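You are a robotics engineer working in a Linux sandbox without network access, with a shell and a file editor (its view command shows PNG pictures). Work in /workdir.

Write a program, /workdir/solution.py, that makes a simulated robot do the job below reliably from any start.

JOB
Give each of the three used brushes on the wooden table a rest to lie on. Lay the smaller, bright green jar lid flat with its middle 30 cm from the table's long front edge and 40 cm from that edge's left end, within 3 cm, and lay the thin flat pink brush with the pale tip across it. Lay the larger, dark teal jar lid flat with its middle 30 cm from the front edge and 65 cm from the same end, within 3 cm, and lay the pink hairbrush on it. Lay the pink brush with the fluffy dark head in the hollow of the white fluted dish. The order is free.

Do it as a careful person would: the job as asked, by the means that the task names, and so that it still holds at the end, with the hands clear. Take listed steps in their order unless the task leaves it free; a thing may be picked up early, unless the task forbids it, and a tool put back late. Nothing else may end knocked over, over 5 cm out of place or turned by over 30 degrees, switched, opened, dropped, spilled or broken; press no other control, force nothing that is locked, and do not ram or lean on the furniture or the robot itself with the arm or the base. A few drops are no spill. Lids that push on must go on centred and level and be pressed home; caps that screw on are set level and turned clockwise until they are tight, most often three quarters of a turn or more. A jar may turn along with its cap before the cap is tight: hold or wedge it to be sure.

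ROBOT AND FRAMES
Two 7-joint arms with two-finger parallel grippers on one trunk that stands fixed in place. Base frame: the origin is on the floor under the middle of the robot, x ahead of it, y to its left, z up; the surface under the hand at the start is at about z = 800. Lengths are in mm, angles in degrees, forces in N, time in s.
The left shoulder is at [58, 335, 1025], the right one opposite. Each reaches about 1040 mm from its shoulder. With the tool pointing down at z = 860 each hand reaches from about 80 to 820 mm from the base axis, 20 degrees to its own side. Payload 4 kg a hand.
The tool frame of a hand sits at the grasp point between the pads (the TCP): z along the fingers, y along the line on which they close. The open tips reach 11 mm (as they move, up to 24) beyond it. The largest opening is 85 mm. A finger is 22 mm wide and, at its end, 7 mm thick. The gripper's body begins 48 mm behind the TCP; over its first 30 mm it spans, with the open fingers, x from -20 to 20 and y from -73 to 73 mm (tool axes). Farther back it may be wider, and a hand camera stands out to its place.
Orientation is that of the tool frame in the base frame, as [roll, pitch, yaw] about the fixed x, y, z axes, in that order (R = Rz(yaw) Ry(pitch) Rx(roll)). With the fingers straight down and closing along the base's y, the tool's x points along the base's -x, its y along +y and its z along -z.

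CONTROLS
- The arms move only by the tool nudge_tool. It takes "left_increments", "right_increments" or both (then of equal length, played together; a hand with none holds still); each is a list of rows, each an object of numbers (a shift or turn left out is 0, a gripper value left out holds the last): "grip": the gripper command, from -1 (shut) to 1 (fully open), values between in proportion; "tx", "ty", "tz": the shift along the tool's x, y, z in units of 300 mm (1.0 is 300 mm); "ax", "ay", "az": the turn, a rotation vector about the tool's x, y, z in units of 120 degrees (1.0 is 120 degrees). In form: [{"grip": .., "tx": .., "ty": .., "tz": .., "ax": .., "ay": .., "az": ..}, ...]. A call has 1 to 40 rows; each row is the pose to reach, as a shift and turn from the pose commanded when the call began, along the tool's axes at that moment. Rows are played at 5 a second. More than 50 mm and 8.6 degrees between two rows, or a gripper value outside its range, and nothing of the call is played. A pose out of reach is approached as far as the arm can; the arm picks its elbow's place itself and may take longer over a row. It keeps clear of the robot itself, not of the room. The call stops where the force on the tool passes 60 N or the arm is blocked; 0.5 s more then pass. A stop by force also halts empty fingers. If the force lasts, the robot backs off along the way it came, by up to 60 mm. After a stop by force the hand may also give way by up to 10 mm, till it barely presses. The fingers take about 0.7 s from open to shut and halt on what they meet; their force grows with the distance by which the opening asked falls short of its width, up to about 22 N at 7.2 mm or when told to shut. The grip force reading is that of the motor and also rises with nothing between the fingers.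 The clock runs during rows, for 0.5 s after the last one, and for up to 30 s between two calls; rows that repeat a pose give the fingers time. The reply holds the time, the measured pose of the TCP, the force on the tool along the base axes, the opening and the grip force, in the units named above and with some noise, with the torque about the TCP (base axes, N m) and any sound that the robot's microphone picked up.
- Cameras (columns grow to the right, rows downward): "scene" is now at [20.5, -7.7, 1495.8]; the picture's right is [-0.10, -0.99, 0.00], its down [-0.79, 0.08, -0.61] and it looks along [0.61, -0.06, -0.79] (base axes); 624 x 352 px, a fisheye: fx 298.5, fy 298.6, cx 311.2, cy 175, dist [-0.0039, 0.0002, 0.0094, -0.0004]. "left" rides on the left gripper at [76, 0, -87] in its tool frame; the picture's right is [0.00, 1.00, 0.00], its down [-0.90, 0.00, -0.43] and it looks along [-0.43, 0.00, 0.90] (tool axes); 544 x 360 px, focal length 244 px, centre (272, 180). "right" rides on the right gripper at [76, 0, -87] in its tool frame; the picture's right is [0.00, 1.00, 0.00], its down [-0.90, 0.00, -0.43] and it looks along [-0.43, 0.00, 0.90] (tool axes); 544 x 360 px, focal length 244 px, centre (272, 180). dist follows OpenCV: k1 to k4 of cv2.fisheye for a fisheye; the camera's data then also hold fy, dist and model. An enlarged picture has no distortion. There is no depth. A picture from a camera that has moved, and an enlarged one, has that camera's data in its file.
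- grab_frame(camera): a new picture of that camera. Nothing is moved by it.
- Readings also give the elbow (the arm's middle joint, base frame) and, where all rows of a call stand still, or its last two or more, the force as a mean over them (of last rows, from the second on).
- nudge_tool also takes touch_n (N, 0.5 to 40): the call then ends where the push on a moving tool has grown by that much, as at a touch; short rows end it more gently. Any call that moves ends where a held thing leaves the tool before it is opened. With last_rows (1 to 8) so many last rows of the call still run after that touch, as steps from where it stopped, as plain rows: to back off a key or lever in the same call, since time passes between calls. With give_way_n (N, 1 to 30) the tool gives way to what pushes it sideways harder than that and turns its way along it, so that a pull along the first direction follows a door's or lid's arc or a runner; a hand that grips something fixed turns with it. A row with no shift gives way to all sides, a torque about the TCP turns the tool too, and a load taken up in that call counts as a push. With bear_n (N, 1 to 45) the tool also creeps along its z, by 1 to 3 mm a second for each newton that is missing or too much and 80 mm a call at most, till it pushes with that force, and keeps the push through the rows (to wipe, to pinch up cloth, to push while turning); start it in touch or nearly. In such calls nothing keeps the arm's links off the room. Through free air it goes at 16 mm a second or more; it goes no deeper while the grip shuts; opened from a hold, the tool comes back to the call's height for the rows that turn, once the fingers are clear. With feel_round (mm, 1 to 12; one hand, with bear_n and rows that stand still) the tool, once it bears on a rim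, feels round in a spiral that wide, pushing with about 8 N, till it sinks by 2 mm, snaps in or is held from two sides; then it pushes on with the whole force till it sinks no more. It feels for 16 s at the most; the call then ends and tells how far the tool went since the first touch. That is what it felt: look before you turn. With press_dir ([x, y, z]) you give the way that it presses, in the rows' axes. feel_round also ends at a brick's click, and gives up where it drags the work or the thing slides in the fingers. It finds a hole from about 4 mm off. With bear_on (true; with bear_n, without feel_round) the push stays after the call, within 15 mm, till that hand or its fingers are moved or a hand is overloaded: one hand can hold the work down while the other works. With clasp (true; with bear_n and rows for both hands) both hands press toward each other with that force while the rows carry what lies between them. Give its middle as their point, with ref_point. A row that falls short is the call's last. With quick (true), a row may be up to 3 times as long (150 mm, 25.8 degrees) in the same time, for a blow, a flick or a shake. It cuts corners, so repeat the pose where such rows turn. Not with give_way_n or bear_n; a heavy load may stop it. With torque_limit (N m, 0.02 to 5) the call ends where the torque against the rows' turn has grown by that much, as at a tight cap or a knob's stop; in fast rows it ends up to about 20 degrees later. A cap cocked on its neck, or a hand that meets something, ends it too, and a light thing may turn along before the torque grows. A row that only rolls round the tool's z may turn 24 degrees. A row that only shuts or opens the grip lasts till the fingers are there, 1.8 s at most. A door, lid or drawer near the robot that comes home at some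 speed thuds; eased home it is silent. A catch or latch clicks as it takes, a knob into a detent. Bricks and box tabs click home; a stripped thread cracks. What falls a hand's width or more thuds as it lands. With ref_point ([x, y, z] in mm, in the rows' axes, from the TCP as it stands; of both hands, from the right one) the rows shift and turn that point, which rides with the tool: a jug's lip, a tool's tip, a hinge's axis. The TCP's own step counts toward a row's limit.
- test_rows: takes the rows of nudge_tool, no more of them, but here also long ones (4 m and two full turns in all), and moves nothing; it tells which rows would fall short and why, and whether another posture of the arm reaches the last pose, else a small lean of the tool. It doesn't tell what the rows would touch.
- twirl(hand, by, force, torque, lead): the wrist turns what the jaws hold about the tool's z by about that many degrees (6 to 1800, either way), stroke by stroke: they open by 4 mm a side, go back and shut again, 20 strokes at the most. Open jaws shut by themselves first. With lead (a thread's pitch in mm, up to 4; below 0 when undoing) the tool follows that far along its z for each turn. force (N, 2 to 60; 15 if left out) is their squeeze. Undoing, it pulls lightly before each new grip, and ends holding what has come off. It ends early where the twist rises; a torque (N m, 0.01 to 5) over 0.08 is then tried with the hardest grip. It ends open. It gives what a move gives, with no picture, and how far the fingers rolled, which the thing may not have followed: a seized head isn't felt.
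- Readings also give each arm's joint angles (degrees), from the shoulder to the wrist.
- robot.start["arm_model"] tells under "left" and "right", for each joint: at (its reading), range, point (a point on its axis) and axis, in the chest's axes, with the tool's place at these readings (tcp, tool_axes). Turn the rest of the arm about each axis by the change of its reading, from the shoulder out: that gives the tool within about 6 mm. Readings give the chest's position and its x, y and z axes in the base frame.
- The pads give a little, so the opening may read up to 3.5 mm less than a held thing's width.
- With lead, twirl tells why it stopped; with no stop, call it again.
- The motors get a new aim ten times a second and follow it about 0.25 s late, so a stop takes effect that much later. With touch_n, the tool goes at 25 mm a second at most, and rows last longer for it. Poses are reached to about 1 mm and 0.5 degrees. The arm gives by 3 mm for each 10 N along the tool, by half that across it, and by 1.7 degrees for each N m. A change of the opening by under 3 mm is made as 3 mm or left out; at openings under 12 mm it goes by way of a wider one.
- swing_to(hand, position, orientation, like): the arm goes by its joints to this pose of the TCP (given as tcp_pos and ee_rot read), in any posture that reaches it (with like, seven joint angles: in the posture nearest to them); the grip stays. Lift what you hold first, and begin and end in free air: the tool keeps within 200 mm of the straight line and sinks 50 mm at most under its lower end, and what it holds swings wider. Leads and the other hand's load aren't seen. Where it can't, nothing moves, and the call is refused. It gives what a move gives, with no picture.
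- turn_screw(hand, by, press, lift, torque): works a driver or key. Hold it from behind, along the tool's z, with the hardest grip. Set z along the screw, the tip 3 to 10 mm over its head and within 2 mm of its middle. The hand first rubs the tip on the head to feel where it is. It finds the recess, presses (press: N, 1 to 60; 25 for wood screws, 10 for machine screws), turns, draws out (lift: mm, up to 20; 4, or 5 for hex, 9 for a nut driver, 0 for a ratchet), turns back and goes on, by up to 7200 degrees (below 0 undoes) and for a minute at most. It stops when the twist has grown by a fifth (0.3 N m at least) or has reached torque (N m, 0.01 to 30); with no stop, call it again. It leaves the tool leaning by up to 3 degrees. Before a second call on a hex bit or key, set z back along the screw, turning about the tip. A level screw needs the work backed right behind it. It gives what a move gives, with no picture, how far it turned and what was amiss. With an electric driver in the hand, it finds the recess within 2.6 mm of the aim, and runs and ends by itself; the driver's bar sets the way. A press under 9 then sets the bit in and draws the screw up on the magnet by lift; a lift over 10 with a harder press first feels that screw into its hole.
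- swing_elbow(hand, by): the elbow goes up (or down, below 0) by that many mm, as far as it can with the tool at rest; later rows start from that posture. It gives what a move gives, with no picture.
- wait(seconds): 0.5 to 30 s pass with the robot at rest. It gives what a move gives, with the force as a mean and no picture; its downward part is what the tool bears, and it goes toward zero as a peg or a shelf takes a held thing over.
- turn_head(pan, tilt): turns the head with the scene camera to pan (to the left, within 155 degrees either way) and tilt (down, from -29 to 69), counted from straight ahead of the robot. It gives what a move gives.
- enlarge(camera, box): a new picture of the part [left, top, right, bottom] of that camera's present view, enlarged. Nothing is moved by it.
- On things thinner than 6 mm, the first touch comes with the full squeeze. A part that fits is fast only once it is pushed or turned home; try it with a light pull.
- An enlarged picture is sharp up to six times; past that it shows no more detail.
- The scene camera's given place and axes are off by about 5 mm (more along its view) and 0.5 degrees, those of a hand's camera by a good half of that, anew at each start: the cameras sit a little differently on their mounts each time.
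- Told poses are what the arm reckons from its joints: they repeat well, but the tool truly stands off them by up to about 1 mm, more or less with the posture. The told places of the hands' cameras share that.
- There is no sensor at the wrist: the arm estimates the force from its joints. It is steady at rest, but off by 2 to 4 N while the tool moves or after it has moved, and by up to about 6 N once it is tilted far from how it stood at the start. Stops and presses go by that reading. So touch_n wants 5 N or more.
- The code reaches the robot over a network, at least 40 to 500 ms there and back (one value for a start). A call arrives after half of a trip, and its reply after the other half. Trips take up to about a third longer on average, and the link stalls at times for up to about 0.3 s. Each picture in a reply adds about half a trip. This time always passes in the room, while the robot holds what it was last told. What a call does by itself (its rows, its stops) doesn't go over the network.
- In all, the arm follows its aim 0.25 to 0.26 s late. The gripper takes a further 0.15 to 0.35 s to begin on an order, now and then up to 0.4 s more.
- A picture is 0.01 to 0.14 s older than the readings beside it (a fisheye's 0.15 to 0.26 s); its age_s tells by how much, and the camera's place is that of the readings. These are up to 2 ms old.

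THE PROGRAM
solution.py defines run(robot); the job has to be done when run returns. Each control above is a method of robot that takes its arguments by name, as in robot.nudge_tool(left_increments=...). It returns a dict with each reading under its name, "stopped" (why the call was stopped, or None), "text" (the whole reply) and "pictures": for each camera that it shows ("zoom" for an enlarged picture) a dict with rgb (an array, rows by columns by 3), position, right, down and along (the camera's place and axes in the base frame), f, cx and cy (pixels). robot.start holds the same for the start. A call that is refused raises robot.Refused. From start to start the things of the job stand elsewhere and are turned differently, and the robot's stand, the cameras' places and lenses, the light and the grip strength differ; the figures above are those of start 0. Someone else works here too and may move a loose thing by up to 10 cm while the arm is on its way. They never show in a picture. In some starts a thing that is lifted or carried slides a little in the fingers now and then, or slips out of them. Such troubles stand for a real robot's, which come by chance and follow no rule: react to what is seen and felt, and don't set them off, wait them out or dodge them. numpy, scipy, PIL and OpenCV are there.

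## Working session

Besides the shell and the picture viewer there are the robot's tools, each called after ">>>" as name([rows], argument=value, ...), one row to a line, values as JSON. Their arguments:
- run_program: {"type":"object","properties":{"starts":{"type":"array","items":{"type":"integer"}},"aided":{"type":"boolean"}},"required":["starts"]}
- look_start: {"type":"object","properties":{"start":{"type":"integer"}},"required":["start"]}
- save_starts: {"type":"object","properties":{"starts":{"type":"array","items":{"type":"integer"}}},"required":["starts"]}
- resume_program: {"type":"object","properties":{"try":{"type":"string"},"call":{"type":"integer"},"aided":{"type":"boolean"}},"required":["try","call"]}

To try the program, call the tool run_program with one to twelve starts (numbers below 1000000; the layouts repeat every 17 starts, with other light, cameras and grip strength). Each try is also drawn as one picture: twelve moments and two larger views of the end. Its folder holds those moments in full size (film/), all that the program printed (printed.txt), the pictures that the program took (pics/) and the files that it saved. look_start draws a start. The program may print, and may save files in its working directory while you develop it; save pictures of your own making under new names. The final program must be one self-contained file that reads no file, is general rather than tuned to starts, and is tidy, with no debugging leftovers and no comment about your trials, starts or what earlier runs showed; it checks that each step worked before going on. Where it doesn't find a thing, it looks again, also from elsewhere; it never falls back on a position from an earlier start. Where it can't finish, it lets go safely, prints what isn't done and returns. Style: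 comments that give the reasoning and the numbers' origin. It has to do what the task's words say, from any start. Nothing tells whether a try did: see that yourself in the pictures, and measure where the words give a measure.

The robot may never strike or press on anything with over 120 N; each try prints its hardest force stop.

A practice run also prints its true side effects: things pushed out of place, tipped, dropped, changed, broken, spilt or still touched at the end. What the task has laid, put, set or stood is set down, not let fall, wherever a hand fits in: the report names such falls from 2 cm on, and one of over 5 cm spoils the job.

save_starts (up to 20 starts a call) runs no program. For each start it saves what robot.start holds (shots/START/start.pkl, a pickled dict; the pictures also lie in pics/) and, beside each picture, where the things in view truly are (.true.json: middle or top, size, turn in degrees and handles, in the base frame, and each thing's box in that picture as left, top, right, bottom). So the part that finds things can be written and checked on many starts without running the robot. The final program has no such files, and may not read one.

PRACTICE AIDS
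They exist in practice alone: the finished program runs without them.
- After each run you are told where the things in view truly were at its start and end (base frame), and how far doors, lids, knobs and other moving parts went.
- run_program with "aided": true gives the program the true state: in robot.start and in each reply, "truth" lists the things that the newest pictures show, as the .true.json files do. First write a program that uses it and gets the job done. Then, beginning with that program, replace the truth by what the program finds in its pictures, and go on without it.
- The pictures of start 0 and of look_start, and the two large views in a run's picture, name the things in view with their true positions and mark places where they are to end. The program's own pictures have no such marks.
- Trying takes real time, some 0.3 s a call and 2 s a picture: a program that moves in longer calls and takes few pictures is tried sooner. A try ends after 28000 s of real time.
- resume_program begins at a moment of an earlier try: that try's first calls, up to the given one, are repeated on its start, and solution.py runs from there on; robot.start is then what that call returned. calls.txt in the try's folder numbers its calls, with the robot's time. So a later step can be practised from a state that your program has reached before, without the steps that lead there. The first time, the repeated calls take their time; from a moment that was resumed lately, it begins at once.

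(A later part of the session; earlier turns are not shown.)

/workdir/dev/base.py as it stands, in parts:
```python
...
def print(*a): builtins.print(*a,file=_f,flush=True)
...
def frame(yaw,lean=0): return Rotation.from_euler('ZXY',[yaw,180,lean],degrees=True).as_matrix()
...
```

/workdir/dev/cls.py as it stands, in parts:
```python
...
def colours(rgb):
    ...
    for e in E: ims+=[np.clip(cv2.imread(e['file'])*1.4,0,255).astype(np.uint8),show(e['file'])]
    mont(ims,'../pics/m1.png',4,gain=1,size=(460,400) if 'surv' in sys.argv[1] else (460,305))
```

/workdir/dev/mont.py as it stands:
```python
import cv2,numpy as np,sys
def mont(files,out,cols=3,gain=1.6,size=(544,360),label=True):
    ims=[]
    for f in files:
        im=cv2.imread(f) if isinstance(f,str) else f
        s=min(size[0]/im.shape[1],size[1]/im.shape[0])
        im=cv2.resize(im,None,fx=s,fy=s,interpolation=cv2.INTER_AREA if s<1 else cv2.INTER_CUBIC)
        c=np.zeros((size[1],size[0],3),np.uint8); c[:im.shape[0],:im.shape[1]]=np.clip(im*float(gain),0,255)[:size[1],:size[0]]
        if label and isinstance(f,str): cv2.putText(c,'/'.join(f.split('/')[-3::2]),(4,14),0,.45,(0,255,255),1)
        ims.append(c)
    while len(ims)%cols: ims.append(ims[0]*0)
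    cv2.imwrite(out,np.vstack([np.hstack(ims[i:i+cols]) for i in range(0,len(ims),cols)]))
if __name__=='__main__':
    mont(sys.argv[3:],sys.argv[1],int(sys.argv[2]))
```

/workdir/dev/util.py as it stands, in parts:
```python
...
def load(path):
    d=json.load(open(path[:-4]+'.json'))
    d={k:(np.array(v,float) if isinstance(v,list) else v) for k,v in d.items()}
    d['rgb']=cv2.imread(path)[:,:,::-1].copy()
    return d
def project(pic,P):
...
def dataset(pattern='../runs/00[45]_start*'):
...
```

View /workdir/pics/m1.png

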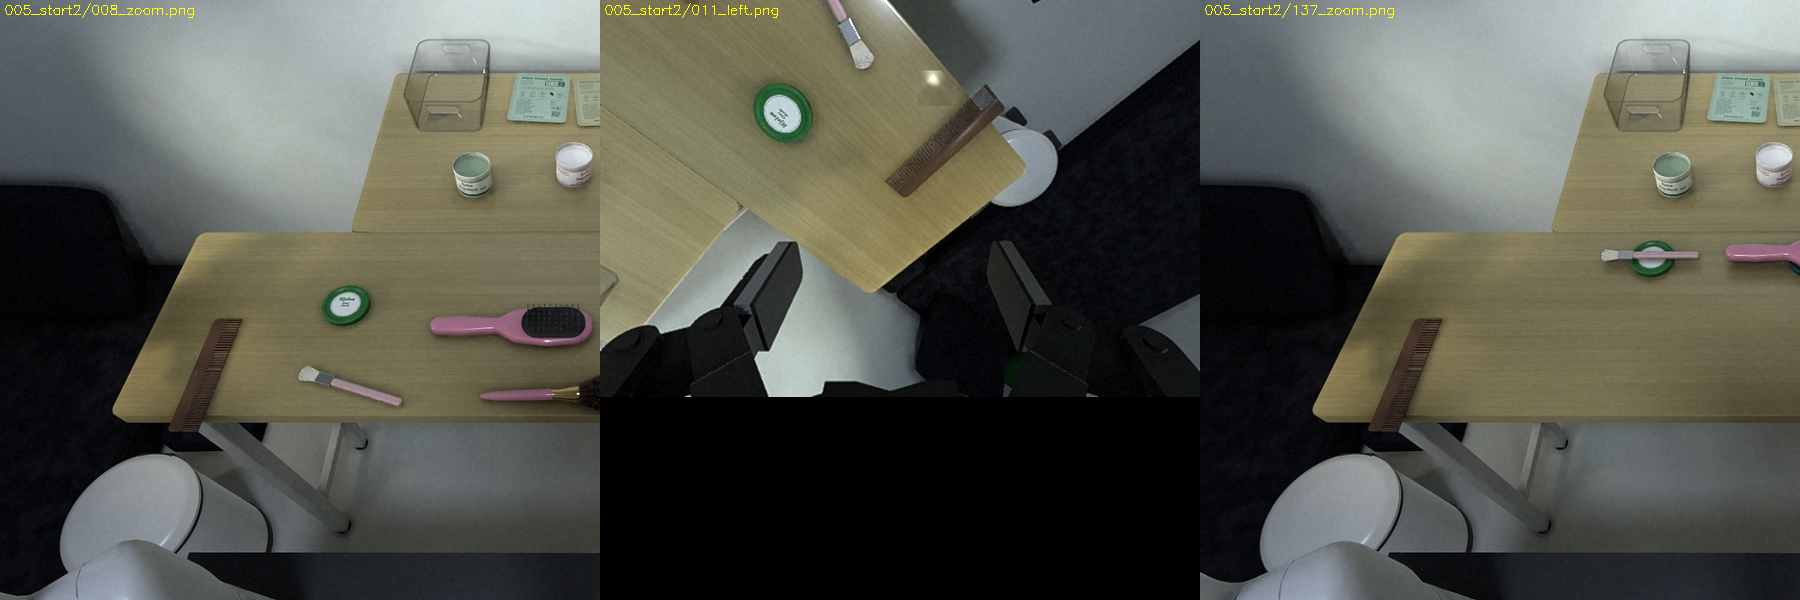

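```bash
cd /workdir/dev && python3 - <<'EOF'
from util import *
from cls import colours
D=dataset()
for e in D:
    if e['tag']!='corner': continue
    p=load(e['file']); w=colours(p['rgb'])['wood']; c=np.array(e['corner'])
    def prof(P):
        uv=project(p,P).astype(np.float32)-.5
        return cv2.remap(w,uv[...,0],uv[...,1],cv2.INTER_LINEAR)
    s=np.arange(-80,100,.5)
    def edge(f,ts):
        A=np.array([[f(a,t) for a in s] for t in ts]); v=prof(A)
        k=np.r_[-np.ones(12),np.ones(12)]
        return np.array([s[np.argmax(np.correlate(r,k,'same'))] for r in v]).round(1)
    print(e['run'][-7:],c,'front',edge(lambda a,t:[c[0]+a,c[1]-t,800],[45,130,170,200]),'left',edge(lambda a,t:[c[0]+t,c[1]-a,800],[80,140,200,260]),'rear',edge(lambda a,t:[c[0]+340-a,c[1]-t,800],[60,100]))
EOF
cat ../shots/2/pics/000_scene.true.json | head -c 2500
```

```text
_start0 [320. 550.] front [-1.5 -1.  -1.   0.5] left [-2.  -4.5 -4.5 -4.5] rear [12. 13.]
_start1 [370. 465.] front [-3.  -4.  -4.5 -3.5] left [-80. -80. -80. -80.] rear [12. 13.]
start11 [370. 560.] front [4.5 3.5 4.  4. ] left [8.  5.5 5.  4.5] rear [ 9.5 10. ]
start12 [320. 390.] front [-1. -2. -2. 30.] left [-80. -80. -80. -80.] rear [12.  12.5]
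start14 [320. 491.] front [-3.  -3.  -2.5 -1.5] left [-65.  -64.5 -65.  -65.5] rear [15.  16.5]
start16 [370. 424.] front [-1.  -1.5 -1.5 -2. ] left [-80. -80. -80. -80.] rear [13. 14.]
_start2 [285. 571.] front [38.  37.  36.5 40.5] left [-26.  -29.5 -27.5 -28. ] rear [-23.5 -23. ]
_start3 [320. 431.] front [ 6.   4.5  5.  38.5] left [-80. -80. -80. -80.] rear [8.  8.5]
_start4 [320. 447.] front [ 1.5  0.   0.  -1.5] left [-80. -80. -80. -80.] rear [ 9. 10.]
_start5 [287. 521.] front [32.  31.  31.  35.5] left [-28.  -30.  -30.5 -30.5] rear [-19.5 -19.5]
_start6 [270. 506.] front [-7.5 -6.  -5.5 -5. ] left [8.  7.  6.5 6.5] rear [14.5 15.5]
_start7 [320. 463.] front [ 4.   3.   3.5 39. ] left [-80. -80. -80. -80.] rear [12.5 12. ]
_start8 [320. 397.] front [-2.5 -3.5 -4.  87. ] left [-80. -80. -80. -80.] rear [8. 9.]
_start9 [287. 521.] front [33.5 32.5 32.5 36.5] left [-28.5 -31.5 -31.5 -32. ] rear [-21.  -21.5]
{"time_s": 0.0, "things": [{"name": "lid", "centre": [495.0, 320.0, 805.0], "size": [72.0, 72.0, 10.0], "yaw": -90.0, "tilt": 0, "foot_top_z": [800.0, 809.0], "box": [219, 79, 243, 101]}, {"name": "wooden table", "top": [835.0, -50.0, 800.0], "size": [770.0, 510.0], "yaw": -90.0}, {"name": "flat mask brush", "centre": [360.0, 285.0, 804.0], "size": [155.0, 24.0, 8.0], "yaw": 72.0, "tilt": 0, "foot_top_z": [800.0, 808.0], "box": [206, 116, 255, 143]}, {"name": "lid", "centre": [685.0, -230.0, 805.0], "size": [72.0, 72.0, 10.0], "yaw": -90.0, "tilt": 0, "foot_top_z": [800.0, 809.0], "box": [406, 55, 429, 74]}, {"name": "hairbrush", "centre": [456.0, 70.0, 820.0], "size": [234.0, 68.0, 40.0], "yaw": -90.0, "tilt": 3, "foot_top_z": [798.0, 842.0], "handles": [[455.0, 140.0, 809.0]], "box": [271, 97, 357, 121]}, {"name": "makeup brush", "centre": [345.0, 20.0, 816.0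], "size": [173.0, 31.0, 31.0], "yaw": -90.0, "tilt": 0, "foot_top_z": [800.0, 831.0], "box": [294, 138, 363, 160]}, {"name": "dish", "top": [452.0, -355.0, 807.0], "size": [158.0, 158.0], "yaw": -142.0}, {"name": "pie dish", "centre": [452.0, -355.0, 822.0], "size": [252.0, 254.0, 45.0], "yaw": -142.0, "tilt": 0, "foot_top_z": [800.0, 845.0], "box": [422, 85, 506, 169]}, {"name": "comb", "centre": [385.0, 490.0, 802.0], "size": [175.0, 40.0, 4.0], "yaw": 0.0, "tilt": 0, "foot_top_z": [800.0, 804.0], "box": [154, 91, 184, 144]}, {"name": "clay mask jar", "centre": [755.0, 150.0, 825.0], "size": [64.0, 64.0, 49.0], "yaw": -90.0, "tilt": 0, "foot_top_z": [800.0, 849.0], "box": [293, 17, 312, 40]}, {"name": "face cream jar", "centre": [780.0, -25.0, 825.0], "size": [64.0, 64.0, 49.0], "yaw": -34.0, "tilt": 0, "foot_top_z": [800.0, 849.0], "box": [346, 18, 369, 41]}]}
```

>>> look_start(start=2)

```text
time_s: 0.0
left_tcp_pos: [485.6, 244.4, 1071.2]
left_ee_rot: [-180.0, 0.0, 180.0]
left_force: [0.0, 0.0, 0.0]
left_ft_torque: [0.0, 0.0, 0.0]
left_gripper_width: 85.2
left_gripper_force: 0.0
left_joint angles: [-6.9, 19.0, -26.0, 80.8, 8.3, 82.0, 161.0]
left_elbow: [193.1, 352.1, 1422.9]
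right_tcp_pos: [444.0, -119.9, 1056.3]
right_ee_rot: [-180.0, 0.0, -180.0]
right_force: [0.0, 0.0, 0.0]
right_ft_torque: [0.0, 0.0, 0.0]
right_gripper_width: 85.2
right_gripper_force: 0.0
right_joint angles: [3.8, 21.7, -36.5, 82.1, 12.9, 80.3, 139.5]
right_elbow: [212.1, -327.1, 1416.9]
chest position: [-0.2, 0.0, 1024.8]
chest axes: [[1.0, 0.0, 0.0], [0.0, 1.0, 0.0], [0.0, 0.0, 1.0]]
head pan, tilt: [8.4, 68.8]
pictures: runs/008_start2/pics/000_scene.png, runs/008_start2/pics/000_right.png, runs/008_start2/pics/000_left.png
```

```bash
cd /workdir && python3 dev/mont.py pics/m1.png 2 runs/008_start2/pics/000_scene.png start0/pics/000_scene.png runs/008_start2/pics/000_left.png  runs/008_start2/pics/000_right.png; python3 -c "
import cv2,numpy as np
a=[cv2.resize(cv2.imread(f),None,fx=2.5,fy=2.5,interpolation=cv2.INTER_CUBIC) for f in ('runs/008_start2/pics/000_scene.png','start0/pics/000_scene.png')]
cv2.imwrite('pics/m1.png',np.vstack(a))"; ls runs/008_start2/pics start0/pics; grep -o '"name": "[a-z ]*table[^}]*}' shots/*/pics/000_scene.true.json
```

```text
runs/008_start2/pics:
000_left.json
000_left.png
000_right.json
000_right.png
000_scene.json
000_scene.png

start0/pics:
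000_left.json
000_left.png
000_right.json
000_right.png
000_scene.json
000_scene.png
shots/0/pics/000_scene.true.json:"name": "wooden table", "top": [835.0, -100.0, 800.0], "size": [770.0, 510.0], "yaw": -90.0}
shots/1/pics/000_scene.true.json:"name": "wooden table", "top": [885.0, -100.0, 800.0], "size": [770.0, 510.0], "yaw": -90.0}
shots/11/pics/000_scene.true.json:"name": "wooden table", "top": [885.0, -100.0, 800.0], "size": [770.0, 510.0], "yaw": -90.0}
shots/12/pics/000_scene.true.json:"name": "wooden table", "top": [835.0, -150.0, 800.0], "size": [770.0, 510.0], "yaw": -90.0}
shots/13/pics/000_scene.true.json:"name": "wooden table", "top": [835.0, -100.0, 800.0], "size": [770.0, 510.0], "yaw": -90.0}
shots/14/pics/000_scene.true.json:"name": "wooden table", "top": [835.0, -100.0, 800.0], "size": [770.0, 510.0], "yaw": -90.0}
shots/15/pics/000_scene.true.json:"name": "wooden table", "top": [835.0, -50.0, 800.0], "size": [770.0, 510.0], "yaw": -90.0}
shots/2/pics/000_scene.true.json:"name": "wooden table", "top": [835.0, -50.0, 800.0], "size": [770.0, 510.0], "yaw": -90.0}
shots/3/pics/000_scene.true.json:"name": "wooden table", "top": [835.0, -100.0, 800.0], "size": [770.0, 510.0], "yaw": -90.0}
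shots/4/pics/000_scene.true.json:"name": "wooden table", "top": [835.0, -100.0, 800.0], "size": [770.0, 510.0], "yaw": -90.0}
shots/5/pics/000_scene.true.json:"name": "wooden table", "top": [835.0, -100.0, 800.0], "size": [770.0, 510.0], "yaw": -90.0}
shots/6/pics/000_scene.true.json:"name": "wooden table", "top": [785.0, -150.0, 800.0], "size": [770.0, 510.0], "yaw": -90.0}
shots/7/pics/000_scene.true.json:"name": "wooden table", "top": [835.0, -50.0, 800.0], "size": [770.0, 510.0], "yaw": -90.0}
shots/8/pics/000_scene.true.json:"name": "wooden table", "top": [835.0, -150.0, 800.0], "size": [770.0, 510.0], "yaw": -90.0}
shots/9/pics/000_scene.true.json:"name": "wooden table", "top": [835.0, -100.0, 800.0], "size": [770.0, 510.0], "yaw": -90.0}
```

View /workdir/pics/m1.png

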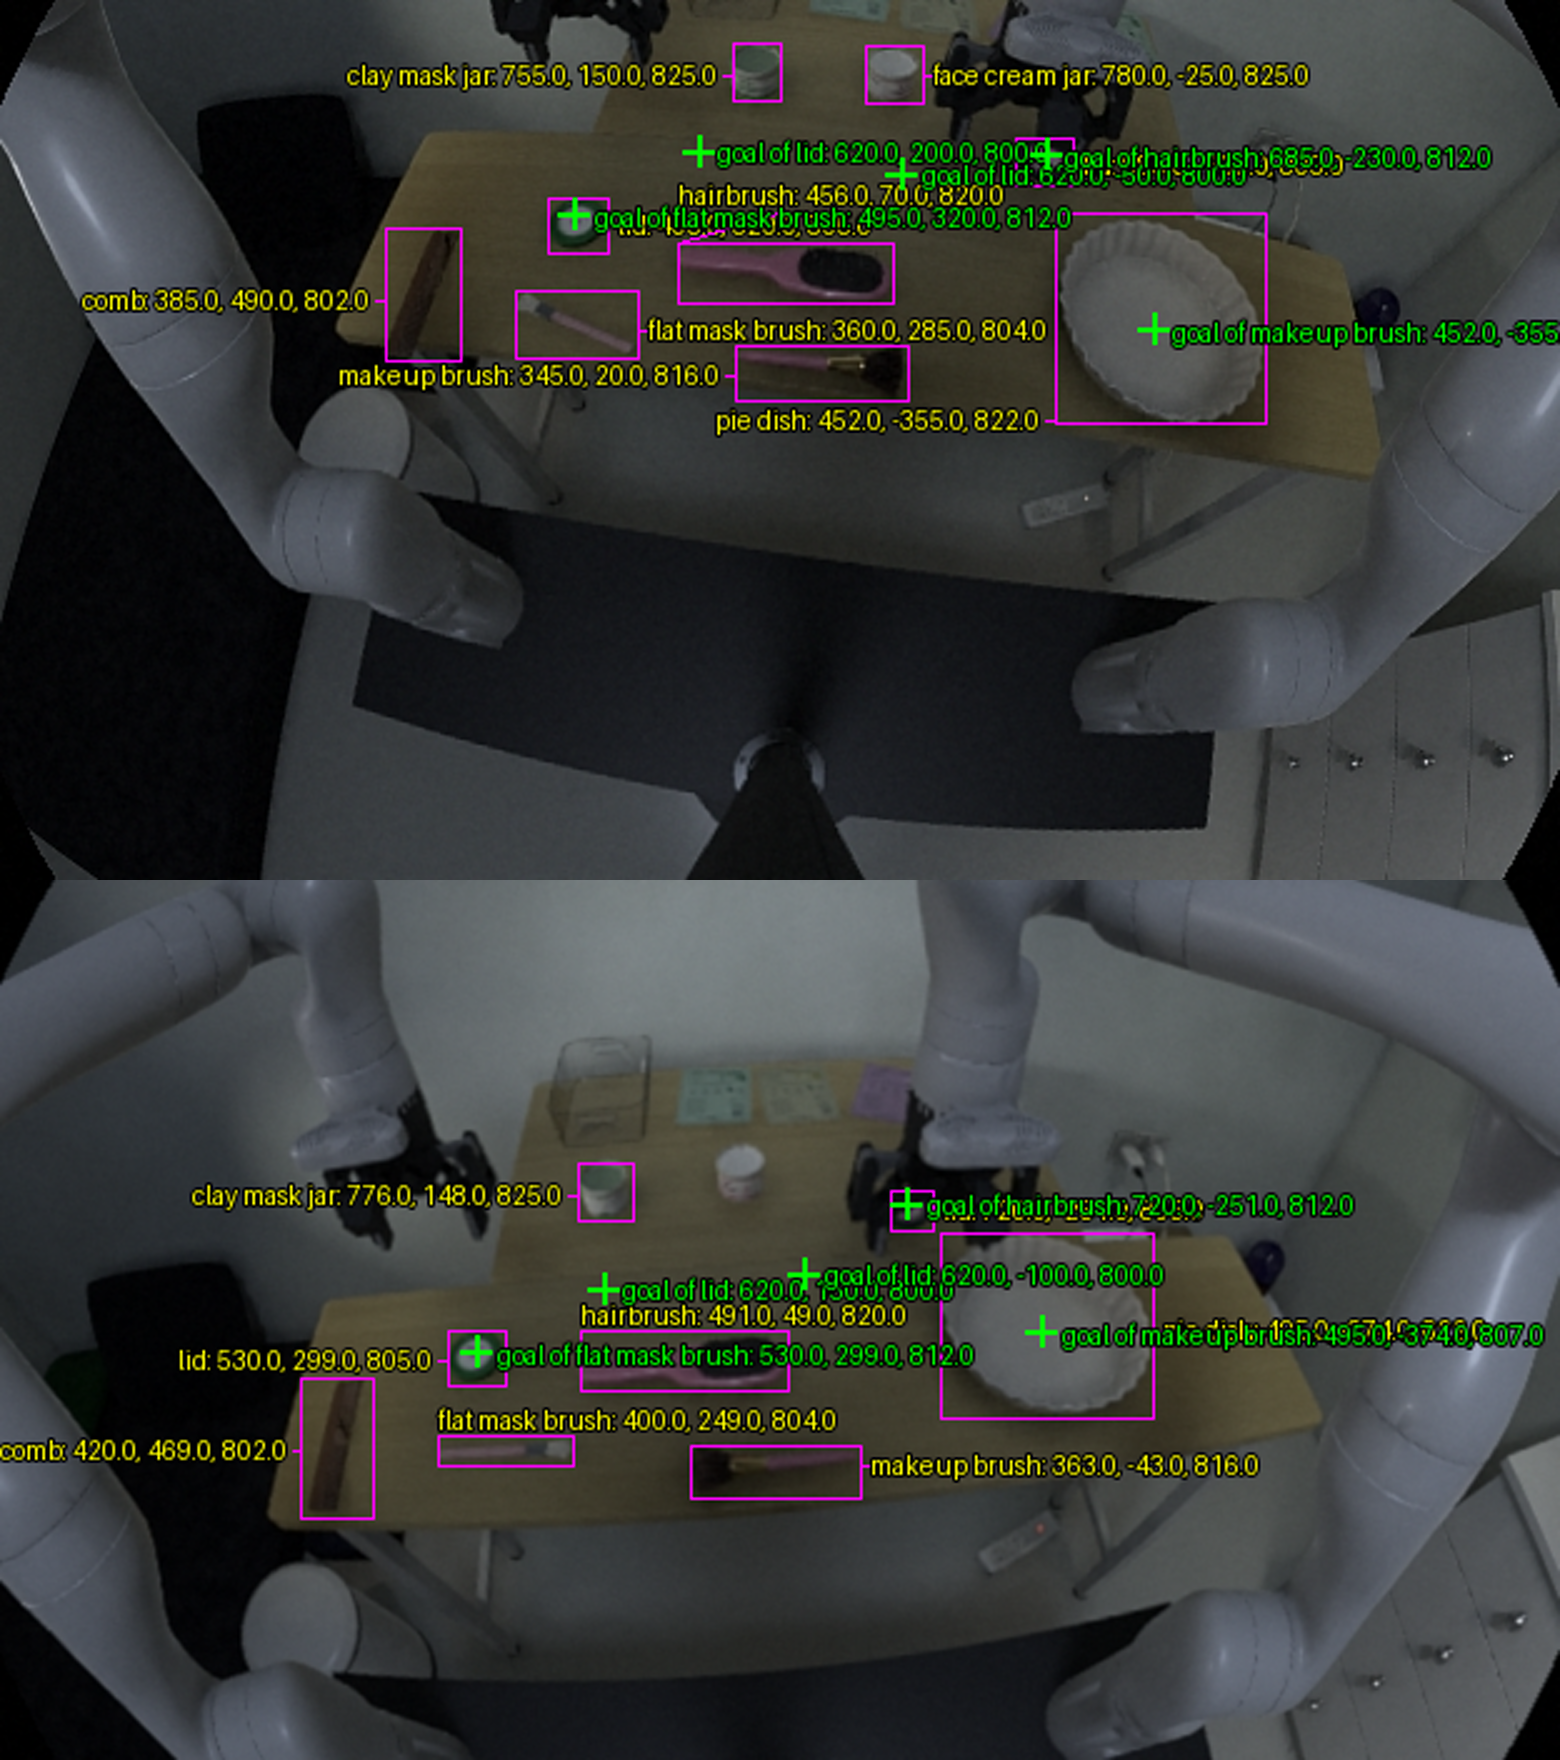

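```bash
cd /workdir/dev && python3 - <<'EOF'
import json,glob,numpy as np
L={}
for s in range(17):
    T=[]
    for f in glob.glob('../shots/%d/pics/*.true.json'%s): T+=json.load(open(f))['things']
    d={}
    for t in T:
        n=t['name']
        if n=='lid': n='green' if t['centre'][1]>0 else 'teal'
        n={'flat mask brush':'flat','hairbrush':'hair','makeup brush':'fluffy','pie dish':'dish','dish':'floor','clay mask jar':'j1','face cream jar':'j2'}.get(n,n)
        d[n]=t
    c=np.array(d['wooden table']['top'][:2])+(-515,650) if 'wooden table' in d else None
    if c is None: print(s,'no table',[n for n in d]); c=np.zeros(2)
    print(s,c.astype(int),*['%s(%d,%d,%d)'%(n,*(np.array(d[n]['centre'][:2])-c),d[n]['yaw']) for n in ('green','teal','hair','flat','fluffy','dish','j1','j2') if n in d])
    L[s]=c.tolist()
EOF
grep -h -o '"name": "wooden table"[^}]*}' ../runs/005_start16/log.json | head -1
```

```text
0 [320 550] green(210,-251,-90) teal(400,-801,-90) hair(171,-501,-90) flat(80,-301,-90) fluffy(43,-593,93) dish(175,-924,87) j1(456,-402,84)
1 [370 550] green(210,-336,-90) teal(400,-886,-90) hair(171,-586,-90) flat(87,-389,104) fluffy(60,-636,-90) dish(124,-1039,-72) j2(450,-634,174)
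2 [320 600] green(175,-280,-90) teal(365,-830,-90) hair(136,-530,-90) flat(40,-315,72) fluffy(25,-580,-90) dish(132,-955,-142) j1(435,-450,-90) j2(460,-625,-34)
3 [320 550] green(210,-370,-90) teal(400,-920,-90) hair(171,-620,-90) flat(80,-420,-90) fluffy(75,-654,-85) dish(135,-998,80) j1(449,-535,95)
4 [320 550] green(210,-354,-90) teal(400,-904,-90) hair(171,-604,-90) flat(80,-404,-90) fluffy(60,-654,-90) dish(135,-966,64) j1(444,-538,77)
5 [320 550] green(177,-280,-90) teal(367,-830,-90) hair(138,-530,-90) flat(47,-330,-90) fluffy(27,-580,-90) dish(138,-965,-112) j1(437,-450,-90) j2(409,-597,-150)
6 [270 500] green(210,-245,-90) teal(400,-795,-90) hair(171,-495,-90) flat(70,-297,-153) fluffy(41,-535,-85) dish(118,-903,84) j1(470,-415,-90) j2(441,-551,101)
7 [320 600] green(210,-388,-90) teal(400,-938,-90) hair(171,-638,-90) flat(78,-422,58) fluffy(60,-688,-90) dish(151,-1126,-156) j1(485,-558,32) j2(458,-689,-140)
8 [320 500] green(210,-354,-90) teal(400,-904,-90) hair(167,-620,-112) flat(83,-379,93) fluffy(60,-654,-90) dish(146,-1079,62)
9 [320 550] green(177,-280,-90) teal(367,-830,-90) hair(138,-530,-90) flat(36,-319,112) fluffy(27,-580,-90) dish(112,-860,73) j1(419,-458,-121) j2(413,-627,-108)
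10 no table ['green', 'flat', 'teal', 'hair', 'fluffy', 'floor', 'dish', 'j1', 'comb', 'j2']
10 [0 0] green(530,247,-90) teal(720,-303,-90) hair(491,-3,-90) flat(410,201,101) fluffy(380,-53,-90) dish(450,-476,150) j1(751,80,-39) j2(778,-90,87)
11 [370 550] green(210,-241,-90) teal(400,-791,-90) hair(171,-491,-90) flat(71,-295,156) fluffy(60,-541,-90) dish(189,-947,-79)
12 [320 500] green(210,-361,-90) teal(400,-911,-90) hair(171,-611,-90) flat(80,-411,-90) fluffy(60,-661,-90) dish(168,-1097,-7) j2(469,-706,2)
13 [320 550] green(210,-399,-90) teal(400,-949,-90) hair(171,-649,-90) flat(74,-432,146) fluffy(60,-699,-90) dish(159,-962,-21) j1(459,-562,-109)
14 [320 550] green(210,-310,-90) teal(400,-860,-90) hair(171,-560,-90) flat(91,-341,37) fluffy(60,-610,-90) dish(201,-1000,-9)
15 [320 600] green(210,-361,-90) teal(400,-911,-90) hair(171,-611,-90) flat(80,-411,-90) fluffy(49,-651,-73) dish(124,-1113,58) j2(447,-704,171)
16 no table ['green', 'flat', 'teal', 'hair', 'fluffy', 'floor', 'dish', 'comb']
16 [0 0] green(580,173,-90) teal(770,-377,-90) hair(544,-145,108) flat(450,123,-90) fluffy(430,-127,-90) dish(525,-493,-158)
```

```bash
cd /workdir/dev && cat > fm.py <<'EOF'
from util import *
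from mont import mont
import math
from scipy.spatial.transform import Rotation
def tip_reach(w): return 24.5-57.15+math.sqrt(57.15**2-(w/2-5.6)**2)
def box(x,y0,y1,z): return [(sx*x,y,z) for sx in (-1,1) for y in (y0,y1)]
def hulls(w):
    t=tip_reach(w); h=w/2
    return [box(13,h-1,h+11,t+1)+box(15,h-1,h+18,t-40), box(16,h-9,h+22,t-36)+box(20,5,75,-62), box(34,-40,40,-60)+box(34,-40,40,-66)]
D=dataset(); ims=[]
for tag in ('hover teal','lifted teal','lifted hair','near flat','lifted flat','left fluffy'):
    e=[x for x in D if x['tag']==tag][3]; p=load(e['file']); s=e['state']; c=e['cam']
    R=Rotation.from_euler('xyz',s[c+'_ee_rot'],degrees=True).as_matrix(); w=s[c+'_gripper_width']
    im=np.clip(p['rgb'][:,:,::-1]*2.,0,255).astype(np.uint8).copy()
    for H in hulls(w):
        for side in (1,-1):
            uv=project(p,(np.array(H)*(1,side,1))@R.T+s[c+'_tcp_pos'])
            cv2.polylines(im,[cv2.convexHull(uv.astype(np.int32))],True,(0,255,255))
    cv2.putText(im,str(w),(5,20),0,.6,(0,0,255)); ims.append(im)
mont(ims,'../pics/m1.png',3,gain=1)
EOF
python3 fm.py
```

```text
(no output)
```

View /workdir/pics/m1.png

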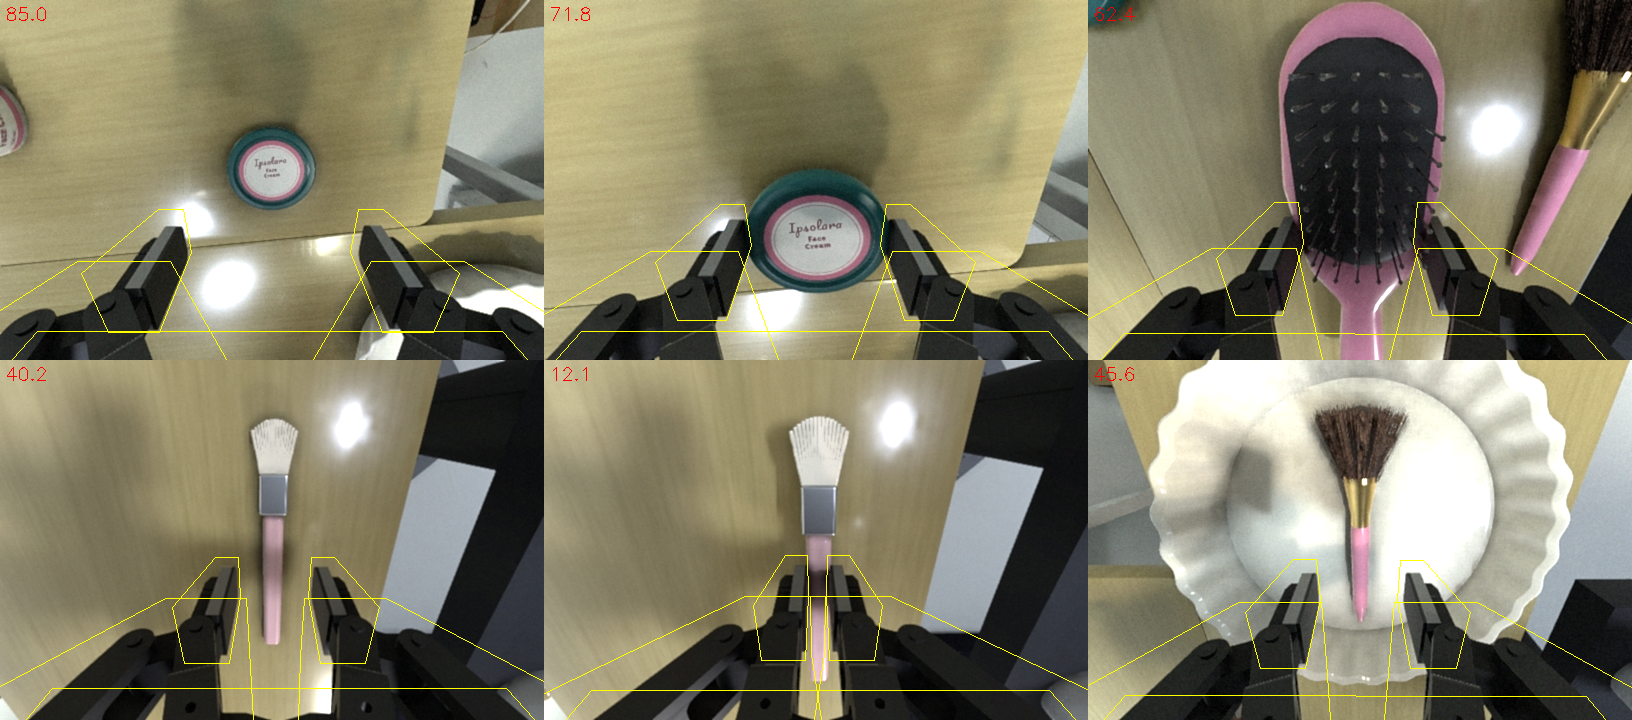

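```bash
cd /workdir && cat > dev/main.py <<'EOF'
"""Lay three brushes on their rests: two jar lids, each put on a measured spot, and a dish.

Things are found by fitting their outlines to colour maps of the pictures, roughly with the
head camera and closely with a hand's. Each is gripped from above, carried low, set down by
touch and looked at again; whatever is not where it belongs is then taken up anew.

Lengths are in mm, angles in degrees, forces in N. A pose is (x, y, heading) in the base frame.
Heights count from the table top, z from the floor.
"""
import itertools
import math
from collections import Counter
from dataclasses import dataclass

import cv2
import numpy as np
from scipy import ndimage
from scipy.spatial.transform import Rotation

TABLE_Z = 800.0
HOVER_Z = 900.0     # the fingertips clear the tallest thing near the work (a 49 mm jar) by 40 mm
HIGH_Z = 1020.0     # from here a hand's camera takes in the whole dish or the table's corner
CLEARANCE = 12.0    # under a carried thing; no more, so that a slip is only a short fall
TRIES = 20          # moves allowed for one brush and its rest; each slip uses up one


# ---------------------------------------------------------------- geometry

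def wrap(angle):
    return (angle + 180) % 360 - 180


def unit(angle):
    return np.array([math.cos(math.radians(angle)), math.sin(math.radians(angle))])


def bearing(vector):
    return math.degrees(math.atan2(vector[1], vector[0]))


def distance(a, b):
    return math.hypot(a[0] - b[0], a[1] - b[1])


def place(points, pose):
    """Rows that begin with (u, v) in a thing's own frame, moved to one pose or to many."""
    points = np.asarray(points, float)
    pose = np.asarray(pose, float)[..., None, :]
    cos, sin = np.cos(np.radians(pose[..., 2])), np.sin(np.radians(pose[..., 2]))
    placed = np.broadcast_to(points, cos.shape[:-1] + points.shape).copy()
    placed[..., 0] = pose[..., 0] + cos * points[:, 0] - sin * points[:, 1]
    placed[..., 1] = pose[..., 1] + sin * points[:, 0] + cos * points[:, 1]
    return placed


def plane(centre, reach, pitch):
    """A square grid of points on the table top; x grows along the rows, y along the columns."""
    steps = np.arange(-(reach // pitch), reach // pitch + 1) * pitch
    x, y = np.meshgrid(centre[0] + steps, centre[1] + steps, indexing="ij")
    return np.stack([x, y, np.full(x.shape, TABLE_Z)], axis=-1)


def gaps(discs, others):
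    """Free space between each pair of discs, which are rows (x, y, radius, height)."""
    apart = np.linalg.norm(discs[:, None, :2] - others[None, :, :2], axis=-1)
    return apart - discs[:, None, 2] - others[None, :, 2]


def lift_over(moving, obstacles, margin):
    """How far the moving discs (height: their underside) must rise to clear the obstacles."""
    overlap = obstacles[None, :, 3] - moving[:, None, 3]
    return overlap[gaps(moving, obstacles) < margin].max(initial=0.0)


# ---------------------------------------------------------------- the things

def edge(corners):
    """Points every 4 mm along a line that has its colour on the left, with outward normals."""
    points, normals = [], []
    for a, b in zip(np.array(corners[:-1], float), np.array(corners[1:], float)):
        length = distance(a, b)
        count = max(1, round(length / 4))
        points += [a + (b - a) * (i + 0.5) / count for i in range(count)]
        normals += [np.array([b[1] - a[1], a[0] - b[0], 0]) / length] * count
    return np.array(points), np.array(normals)


def strip(*stations):
    """The outline of a long part, from stations (u, half width, height)."""
    corners = [(u, -half, h) for u, half, h in stations] + list(reversed(stations))
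    return edge(corners + corners[:1])


def circle(radius, height, sides=48):
    return edge([(*(radius * unit(a)), height) for a in np.linspace(0, 360, sides + 1)])


def rod(first, last, radius, height):
    """Discs in a row along u, which stand for a part's bulk."""
    count = math.ceil((last - first) / radius) + 1
    return [(u, 0, radius, height) for u in np.linspace(first, last, count)]


def ring(ring_radius, radius, height):
    return [(*(ring_radius * unit(a)), radius, height) for a in range(0, 360, 8)]


@dataclass(eq=False)
class Thing:
    """A thing in its own frame: u runs from its middle toward a brush's head."""
    name: str
    parts: list                     # (colour, outline): what is fitted to the pictures
    bulk: list = ()                 # discs (u, v, radius, height): what can be bumped into
    grips: list = ()                # (u, width, thickness) where it can be held, best first
    seat: float = 0.0               # the u that belongs over the middle of its rest
    headings: range = range(0, 360, 5)
    fit_needed: float = 0.45


# All sizes were measured on the things themselves, in close pictures and between the fingers.
LID_HEIGHT = 9.5
DISH_FLOOR = 7.0
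ROUND = range(1)


def lid(name, colour):
    # A lid's colour is unique on the table, and a brush on it hides most of its rim.
    return Thing(name, [(colour, circle(36, 6))], [(0, 0, 36, LID_HEIGHT)],
                 grips=[(0, 72, LID_HEIGHT)], headings=ROUND, fit_needed=0.25)


GREEN_LID = lid("green lid", "green")
TEAL_LID = lid("teal lid", "teal")
DISH = Thing(
    "dish", [("pale", circle(124, 44))],
    [(0, 0, 95, DISH_FLOOR)] + ring(105, 9, 26) + ring(117, 10, 45), headings=ROUND)
FLAT_BRUSH = Thing(
    "flat brush",
    [("blush", strip((-77.5, 6, 5), (27, 6, 5))),
     ("pale", strip((27, 8, 5), (51, 8, 5), (72, 12, 4), (77.5, 7, 4)))],
    rod(-71, 20, 6, 8) + rod(35, 66, 12, 8),
    grips=[(0, 12, 8), (-25, 12, 8), (39, 16, 8), (-50, 12, 8)])
# It balances on a lid whose middle is between u = -9 and 55. The seat keeps well inside that
# and yet near the brush's own middle.
HAIRBRUSH = Thing(
    "hairbrush",
    [("pink", strip((-117, 4, 10), (-110, 12, 10), (-70, 14.5, 10), (-20, 12, 10), (8, 27, 10),
                    (52, 33, 10), (92, 29, 10), (108, 19, 10), (117, 6, 10))),
     ("dark", strip((20, 12, 23), (32, 24, 23), (60, 26, 23), (94, 23, 23), (106, 10, 23)))],
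    rod(-103, -10, 15, 20) + rod(30, 85, 33, 42),
    grips=[(22, 62, 20), (-25, 25, 18), (45, 68, 20)], seat=14)
FLUFFY_BRUSH = Thing(
    "fluffy brush",
    [("pink", strip((-86, 3, 8), (-65, 7, 8), (11, 7.5, 10))),
     ("dark", strip((51, 13, 15), (84, 26, 15), (93, 12, 15)))],
    rod(-79, 45, 8, 18) + rod(68, 72, 22, 31),
    grips=[(0, 14, 15), (-25, 14, 15), (-50, 14, 15)])
# The table's left end and front edge, without their rounded meeting; u runs into the table.
CORNER = Thing(
    "table's front left corner",
    [("wood", edge([(280, 0, 0), (25, 0, 0)])), ("wood", edge([(0, -25, 0), (0, -400, 0)]))],
    headings=range(-30, 31, 2))

# The lids' spots in the corner's frame, as the job gives them.
SPOTS = {GREEN_LID: (300, -400), TEAL_LID: (300, -650)}
# The hairbrush goes first: it is the largest, and lies between the others and their rests.
RESTS = {HAIRBRUSH: TEAL_LID, FLUFFY_BRUSH: DISH, FLAT_BRUSH: GREEN_LID}
THINGS = [*RESTS.values(), *RESTS]


# ---------------------------------------------------------------- seeing

def ramp(value, zero, one):
    return np.clip((value - zero) / (one - zero), 0, 1).astype(np.float32)


def colour_maps(rgb):
    """For each colour, how surely (0 to 1) each pixel has it.

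    Log ratios, taken relative to the wood in the same picture, do not depend on the camera's
    brightness or cast. The ramps lie midway between the values measured on the materials:
    blue is 0 on wood and 0.25 or more on all that is grey, white, pink or teal; rosy is -0.5 on
    the green lid, -0.3 on the teal one, 0 on wood and white, 0.2 on the flat brush and 0.45 or
    more on the other two; light is under -1 on dark bristles and down to -0.6 in shadow.
    """
    log = np.log(cv2.GaussianBlur(np.asarray(rgb, np.float32), (0, 0), 0.8) + 3)
    red, blue, light = log[..., 0] - log[..., 1], log[..., 2] - log[..., 1], log[..., 1]
    wood = (blue < -0.2) & (red > -0.1) & (red < 0.4) & (light > math.log(30))
    if not wood.any():
        wood[:] = True
    red, blue, light = (channel - np.median(channel[wood]) for channel in (red, blue, light))
    rosy = red + 0.35 * blue        # this mix is what a warm lamp leaves unchanged
    cool = ramp(blue, 0.1, 0.2)
    dark = ramp(light, -0.6, -0.95)
    black = ramp(light, -0.95, -1.35)
    return {
        "wood": ramp(rosy, -0.22, -0.12) * (1 - cool) * (1 - black),
        "green": ramp(rosy, -0.14, -0.3) * (1 - cool),
        "teal": ramp(rosy, -0.08, -0.18) * cool,
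        "pale": ramp(abs(rosy), 0.16, 0.08) * cool * (1 - dark),
        "blush": ramp(rosy, 0.07, 0.14) * ramp(rosy, 0.45, 0.33) * cool * (1 - dark),
        "pink": ramp(rosy, 0.24, 0.34) * cool * (1 - black),
        "dark": dark,
    }


class View:
    """A picture without distortion, as colour maps that can be read at points in the room."""

    def __init__(self, picture):
        self.position = np.array(picture["position"], float)
        self.axes = np.array([picture["right"], picture["down"], picture["along"]], float)
        self.focal = picture["f"]
        self.centre = np.array([picture["cx"], picture["cy"]]) - 0.5    # as a pixel index
        self.maps = colour_maps(picture["rgb"])

    def pixels(self, points):
        local = (points - self.position) @ self.axes.T
        pixels = self.centre + self.focal * local[..., :2] / np.maximum(local[..., 2:], 1)
        return np.clip(pixels, -5000, 5000).astype(np.float32)

    def hide(self, points):
        """Mark what lies behind the solid with these corners as unseen (NaN)."""
        hull = cv2.convexHull(self.pixels(points).astype(np.int32))
        for layer in self.maps.values():
            cv2.fillConvexPoly(layer, hull, math.nan)

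    def read(self, colour, points):
        return cv2.remap(self.maps[colour], self.pixels(points), None, cv2.INTER_LINEAR,
                         borderValue=math.nan)


def read(views, colour, points):
    """The colour at a 2-D array of points, from whichever view shows them; NaN if none does."""
    return np.fmax.reduce([view.read(colour, points) for view in views])


def contrast(thing, views, poses, height):
    """For each pose and outline point: the part's colour just inside it less that just outside.

    The steps stay within the thinnest handle (12 mm); three of them give a smooth peak.
    """
    columns = []
    for colour, (points, normals) in thing.parts:
        steps = np.array([-4.5, -3, -1.5, 1.5, 3, 4.5])
        probes = (points + steps[:, None, None] * normals).reshape(-1, 3)
        values = read(views, colour, place(probes, poses) + (0, 0, TABLE_Z + height))
        inside, outside = values.reshape(len(poses), 2, 3, -1).mean(axis=2).transpose(1, 0, 2)
        columns.append(inside - outside)
    return np.hstack(columns)


def rough_poses(thing, views, centre, reach, height):
    """The best place within reach of the centre for each heading, on a 3 mm top view."""
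    pitch = 3
    rim = int(max(np.linalg.norm(points, axis=1).max() for _, (points, _) in thing.parts) / pitch) + 3
    grid = plane(centre, reach + rim * pitch, pitch)
    layers = [np.nan_to_num(read(views, colour, grid + (0, 0, height + points[:, 2].mean())))
              for colour, (points, _) in thing.parts]
    size = len(grid) - 2 * rim
    poses = []
    for heading in thing.headings:
        total = np.zeros((size, size), np.float32)
        for layer, (_, (points, normals)) in zip(layers, thing.parts):
            for step, add in ((-4, np.add), (4, np.subtract)):
                probes = place((points + step * normals)[::2, :2], (0, 0, heading))
                for i, j in np.round(probes / pitch).astype(int) + rim:
                    add(total, layer[i:i + size, j:j + size], out=total)
        i, j = np.unravel_index(total.argmax(), total.shape)
        poses.append((*grid[i + rim, j + rim, :2], heading))
    return np.array(poses)


def fit(thing, views, centre, reach, height=0.0):
    """The best pose of the thing near the centre, its mean contrast and the share of it seen."""
    def score(poses):
        # An unseen point counts as a third of a match: more than a miss, less than a hit.
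        return np.nan_to_num(contrast(thing, views, poses, height), nan=0.33).mean(axis=1)

    poses = rough_poses(thing, views, centre, reach, height)
    poses = poses[np.argsort(-score(poses))[:4]]
    turns = (0,) if thing.headings is ROUND else (0, -0.6, 0.6)
    nudges = np.array(list(itertools.product((0, -1, 1), (0, -1, 1), turns)))
    for step in (3, 3, 2, 2, 1, 1, 1, 0.5, 0.5, 0.25):
        trials = poses[:, None] + step * nudges
        scores = score(trials.reshape(-1, 3)).reshape(len(poses), -1)
        poses = trials[np.arange(len(poses)), scores.argmax(axis=1)]
    pose = poses[scores.max(axis=1).argmax()]
    values = contrast(thing, views, pose[None], height)[0]
    seen = ~np.isnan(values)
    return pose, values[seen].sum() / max(1, seen.sum()), seen.mean()


def tip_reach(opening):
    """How far the fingertips stand beyond the TCP: they swing on 57 mm links, from 11 to 24."""
    return math.sqrt(57.15 ** 2 - (opening / 2 - 5.6) ** 2) - 32.65


def finger_solids(opening):
    """Corners, in the tool frame, of solids that enclose the pads, the links and the palm."""
    def slab(half_x, inner, outer, z):
        return [(x, y, z) for x in (-half_x, half_x) for y in (inner, outer)]

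    half, tip = opening / 2, tip_reach(opening)
    pad = slab(12, half, half + 10, tip) + slab(14, half, half + 16, tip - 40)
    links = slab(14, half, half + 22, tip - 36) + slab(20, 5, 75, -62)
    palm = slab(34, 0, 40, -62)
    return [np.array(solid) * (1, side, 1) for solid in (pad, links, palm) for side in (1, -1)]


def gap_middle(rgb):
    """The column midway between the wide open fingers, or None if they do not stand out.

    In rows 230 to 246 the dark pads' inner edges lie about 88 px to either side of the middle.
    """
    profile = np.log(np.asarray(rgb, float)[230:246].mean(axis=2) + 3).mean(axis=0)
    rise = np.r_[0, 0, profile[4:] - profile[:-4], 0, 0]
    middle = len(profile) // 2
    left = middle - 108 + rise[middle - 108:middle - 68].argmax()
    right = middle + 68 + rise[middle + 68:middle + 108].argmin()
    if min(rise[left], -rise[right]) < 0.4 or abs(right - left - 176) > 8:
        return None
    return (left + right) / 2
EOF
cat > dev/ev.py <<'EOF'
import sys,time,pickle,importlib
from util import *
import main as M
from scipy.spatial.transform import Rotation
TH=dict(green=M.GREEN_LID,teal=M.TEAL_LID,flat=M.FLAT_BRUSH,hair=M.HAIRBRUSH,fluffy=M.FLUFFY_BRUSH,dish=M.DISH)
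CORN={0:(320,550),1:(370,550),2:(320,600),3:(320,550),4:(320,550),5:(320,550),6:(270,500),7:(320,600),8:(320,500),9:(320,550),11:(370,550),12:(320,500),13:(320,550),14:(320,550),15:(320,600)}
def hand(e):
    s=e['state']; c=e['cam']
    return np.array(s[c+'_tcp_pos']),Rotation.from_euler('xyz',s[c+'_ee_rot'],degrees=True).as_matrix(),s[c+'_gripper_width']
def view(e,cal=None):
    p=load(e['file']); v=M.View(p)
    if e['cam']!='scene':
        t,R,w=hand(e)
        if cal: v.position-=v.axes[0]*cal.get((e['run'],e['cam']),0)
        for S in M.finger_solids(w): v.hide(S@R.T+t)
    return v
def calib(D,verbose=False):
    C={}
    for e in D:
        if e['cam']!='scene' and hand(e)[2]>84:
            C.setdefault((e['run'],e['cam']),[]).append(M.gap_middle(load(e['file'])['rgb']))
    if verbose:
        for k,v in C.items(): print(k,v)
    return {k:(np.median([x for x in v if x is not None])-271.5)*121/244 for k,v in C.items()}
if __name__=='__main__':
    D=dataset(); print({k:round(v,1) for k,v in calib(D,True).items()})
EOF
cd dev && python3 ev.py | sed 's/np.float64//g; s/[()]//g; s#../runs/##g'
```

```text
'004_start0', 'left' [None, 277.0, 277.0, 276.5, 277.0, 277.0]
'004_start0', 'right' [274.0, 274.0, 273.5, 274.0, 274.0, 274.0, 274.0, 274.0, 274.0]
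'004_start1', 'left' [None, 271.0, 271.0, 270.5, 271.0, 271.0]
'004_start1', 'right' [273.0, 273.0, 273.0, 273.0, 273.0, 273.5, 273.5, 273.0, 273.0]
'005_start11', 'left' [None, 271.5, 271.5, 271.0, 271.0, 271.5]
'005_start11', 'right' [268.5, 268.5, None, 268.5, 268.5, 268.5, 268.5, 268.5, 268.5]
'005_start12', 'left' [None, 274.5, 274.5, 274.5, 274.5, 274.5]
'005_start12', 'right' [272.5, 272.5, None, 272.5, 272.5, 273.0, 272.5, 273.0, 273.0]
'005_start14', 'left' [None, 274.5, 274.5, 274.5, 274.5, 274.5, 274.5]
'005_start14', 'right' [None, 271.0, 270.5, 271.0, 271.0, 271.0, 271.0, 271.0, 271.0]
'005_start16', 'left' [None, 275.5, 275.5, 275.5, 275.5, 275.5]
'005_start16', 'right' [265.5, 265.5, 266.0, 265.5, 265.5, 265.5, 265.5, 266.0, 265.5]
'005_start2', 'left' [None, 267.0, 267.0, 267.0, 267.0, None, None]
'005_start2', 'right' [274.0, 274.5, 275.0, 274.0, 274.0, 274.0, 274.5, 274.5, 274.5]
'005_start3', 'left' [262.5, 262.5, 262.5, 262.0, 262.0, 262.5]
'005_start3', 'right' [271.5, 271.0, 271.0, 271.0, 271.0, 271.0, 271.5, 271.5, 271.5]
'005_start4', 'left' [None, 274.0, 274.5, None, 274.0, 274.5]
'005_start4', 'right' [270.0, 270.0, 269.5, 270.0, 269.5, 270.5, 270.0, 270.0, 270.0]
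'005_start5', 'left' [None, 274.0, 273.5, 273.0, 274.0, 273.5]
'005_start5', 'right' [None, None, None, None, None, None, None, None, None]
'005_start6', 'left' [None, 265.5, 265.5, 265.5, 265.5, None]
'005_start6', 'right' [271.5, 271.5, 271.0, 271.5, 271.5, 271.5, 271.5, 271.5, 271.0, 271.5, 271.5]
'005_start7', 'left' [None, None, None, None, None, None]
'005_start7', 'right' [None, None, None, None, None, None, None, None, None]
'005_start8', 'left' [265.5, None, 271.5, 262.5, None, 271.0]
'005_start8', 'right' [None, None, None, 273.0, None, 273.0, None, None, 273.0]
'005_start9', 'left' [None, 272.5, 272.5, 272.0, 272.5, 272.5]
'005_start9', 'right' [265.0, 265.0, None, None, 265.0, 265.0, 265.0, 265.0, 265.0]
{'004_start0', 'left': 2.7, '004_start0', 'right': 1.2, '004_start1', 'left': -0.2, '004_start1', 'right': 0.7, '005_start11', 'left': 0.0, '005_start11', 'right': -1.5, '005_start12', 'left': 1.5, '005_start12', 'right': 0.5, '005_start14', 'left': 1.5, '005_start14', 'right': -0.2, '005_start16', 'left': 2.0, '005_start16', 'right': -3.0, '005_start2', 'left': -2.2, '005_start2', 'right': 1.5, '005_start3', 'left': -4.5, '005_start3', 'right': -0.2, '005_start4', 'left': 1.4, '005_start4', 'right': -0.7, '005_start5', 'left': 1.0, '005_start5', 'right': nan, '005_start6', 'left': -3.0, '005_start6', 'right': 0.0, '005_start7', 'left': nan, '005_start7', 'right': nan, '005_start8', 'left': -1.6, '005_start8', 'right': 0.7, '005_start9', 'left': 0.5, '005_start9', 'right': -3.2}
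numpy/_core/fromnumeric.py:3860: RuntimeWarning: Mean of empty slice.
  return _methods._mean(a, axis=axis, dtype=dtype,
numpy/_core/_methods.py:144: RuntimeWarning: invalid value encountered in scalar divide
  ret = ret.dtype.type(ret / rcount)
```

```bash
cd /workdir/dev && python3 - <<'EOF'
from ev import *
from mont import mont
D=dataset(); ims=[]
for r,c in (('005_start5','right'),('005_start7','left'),('005_start7','right'),('005_start8','left'),('005_start8','right'),('005_start3','left')):
    e=[x for x in D if x['run'].endswith(r) and x['cam']==c and x['tag'].startswith('hover')][0]
    p=load(e['file']); im=p['rgb'][200:280,150:400,::-1]; w=M.colour_maps(p['rgb'])['wood'][200:280,150:400]
    ims+=[np.clip(im*1.8,0,255).astype(np.uint8),cv2.cvtColor((w*255).astype(np.uint8),cv2.COLOR_GRAY2BGR)]
mont(ims,'../pics/m1.png',2,gain=1,size=(750,240))
EOF
```

```text
(no output)
```

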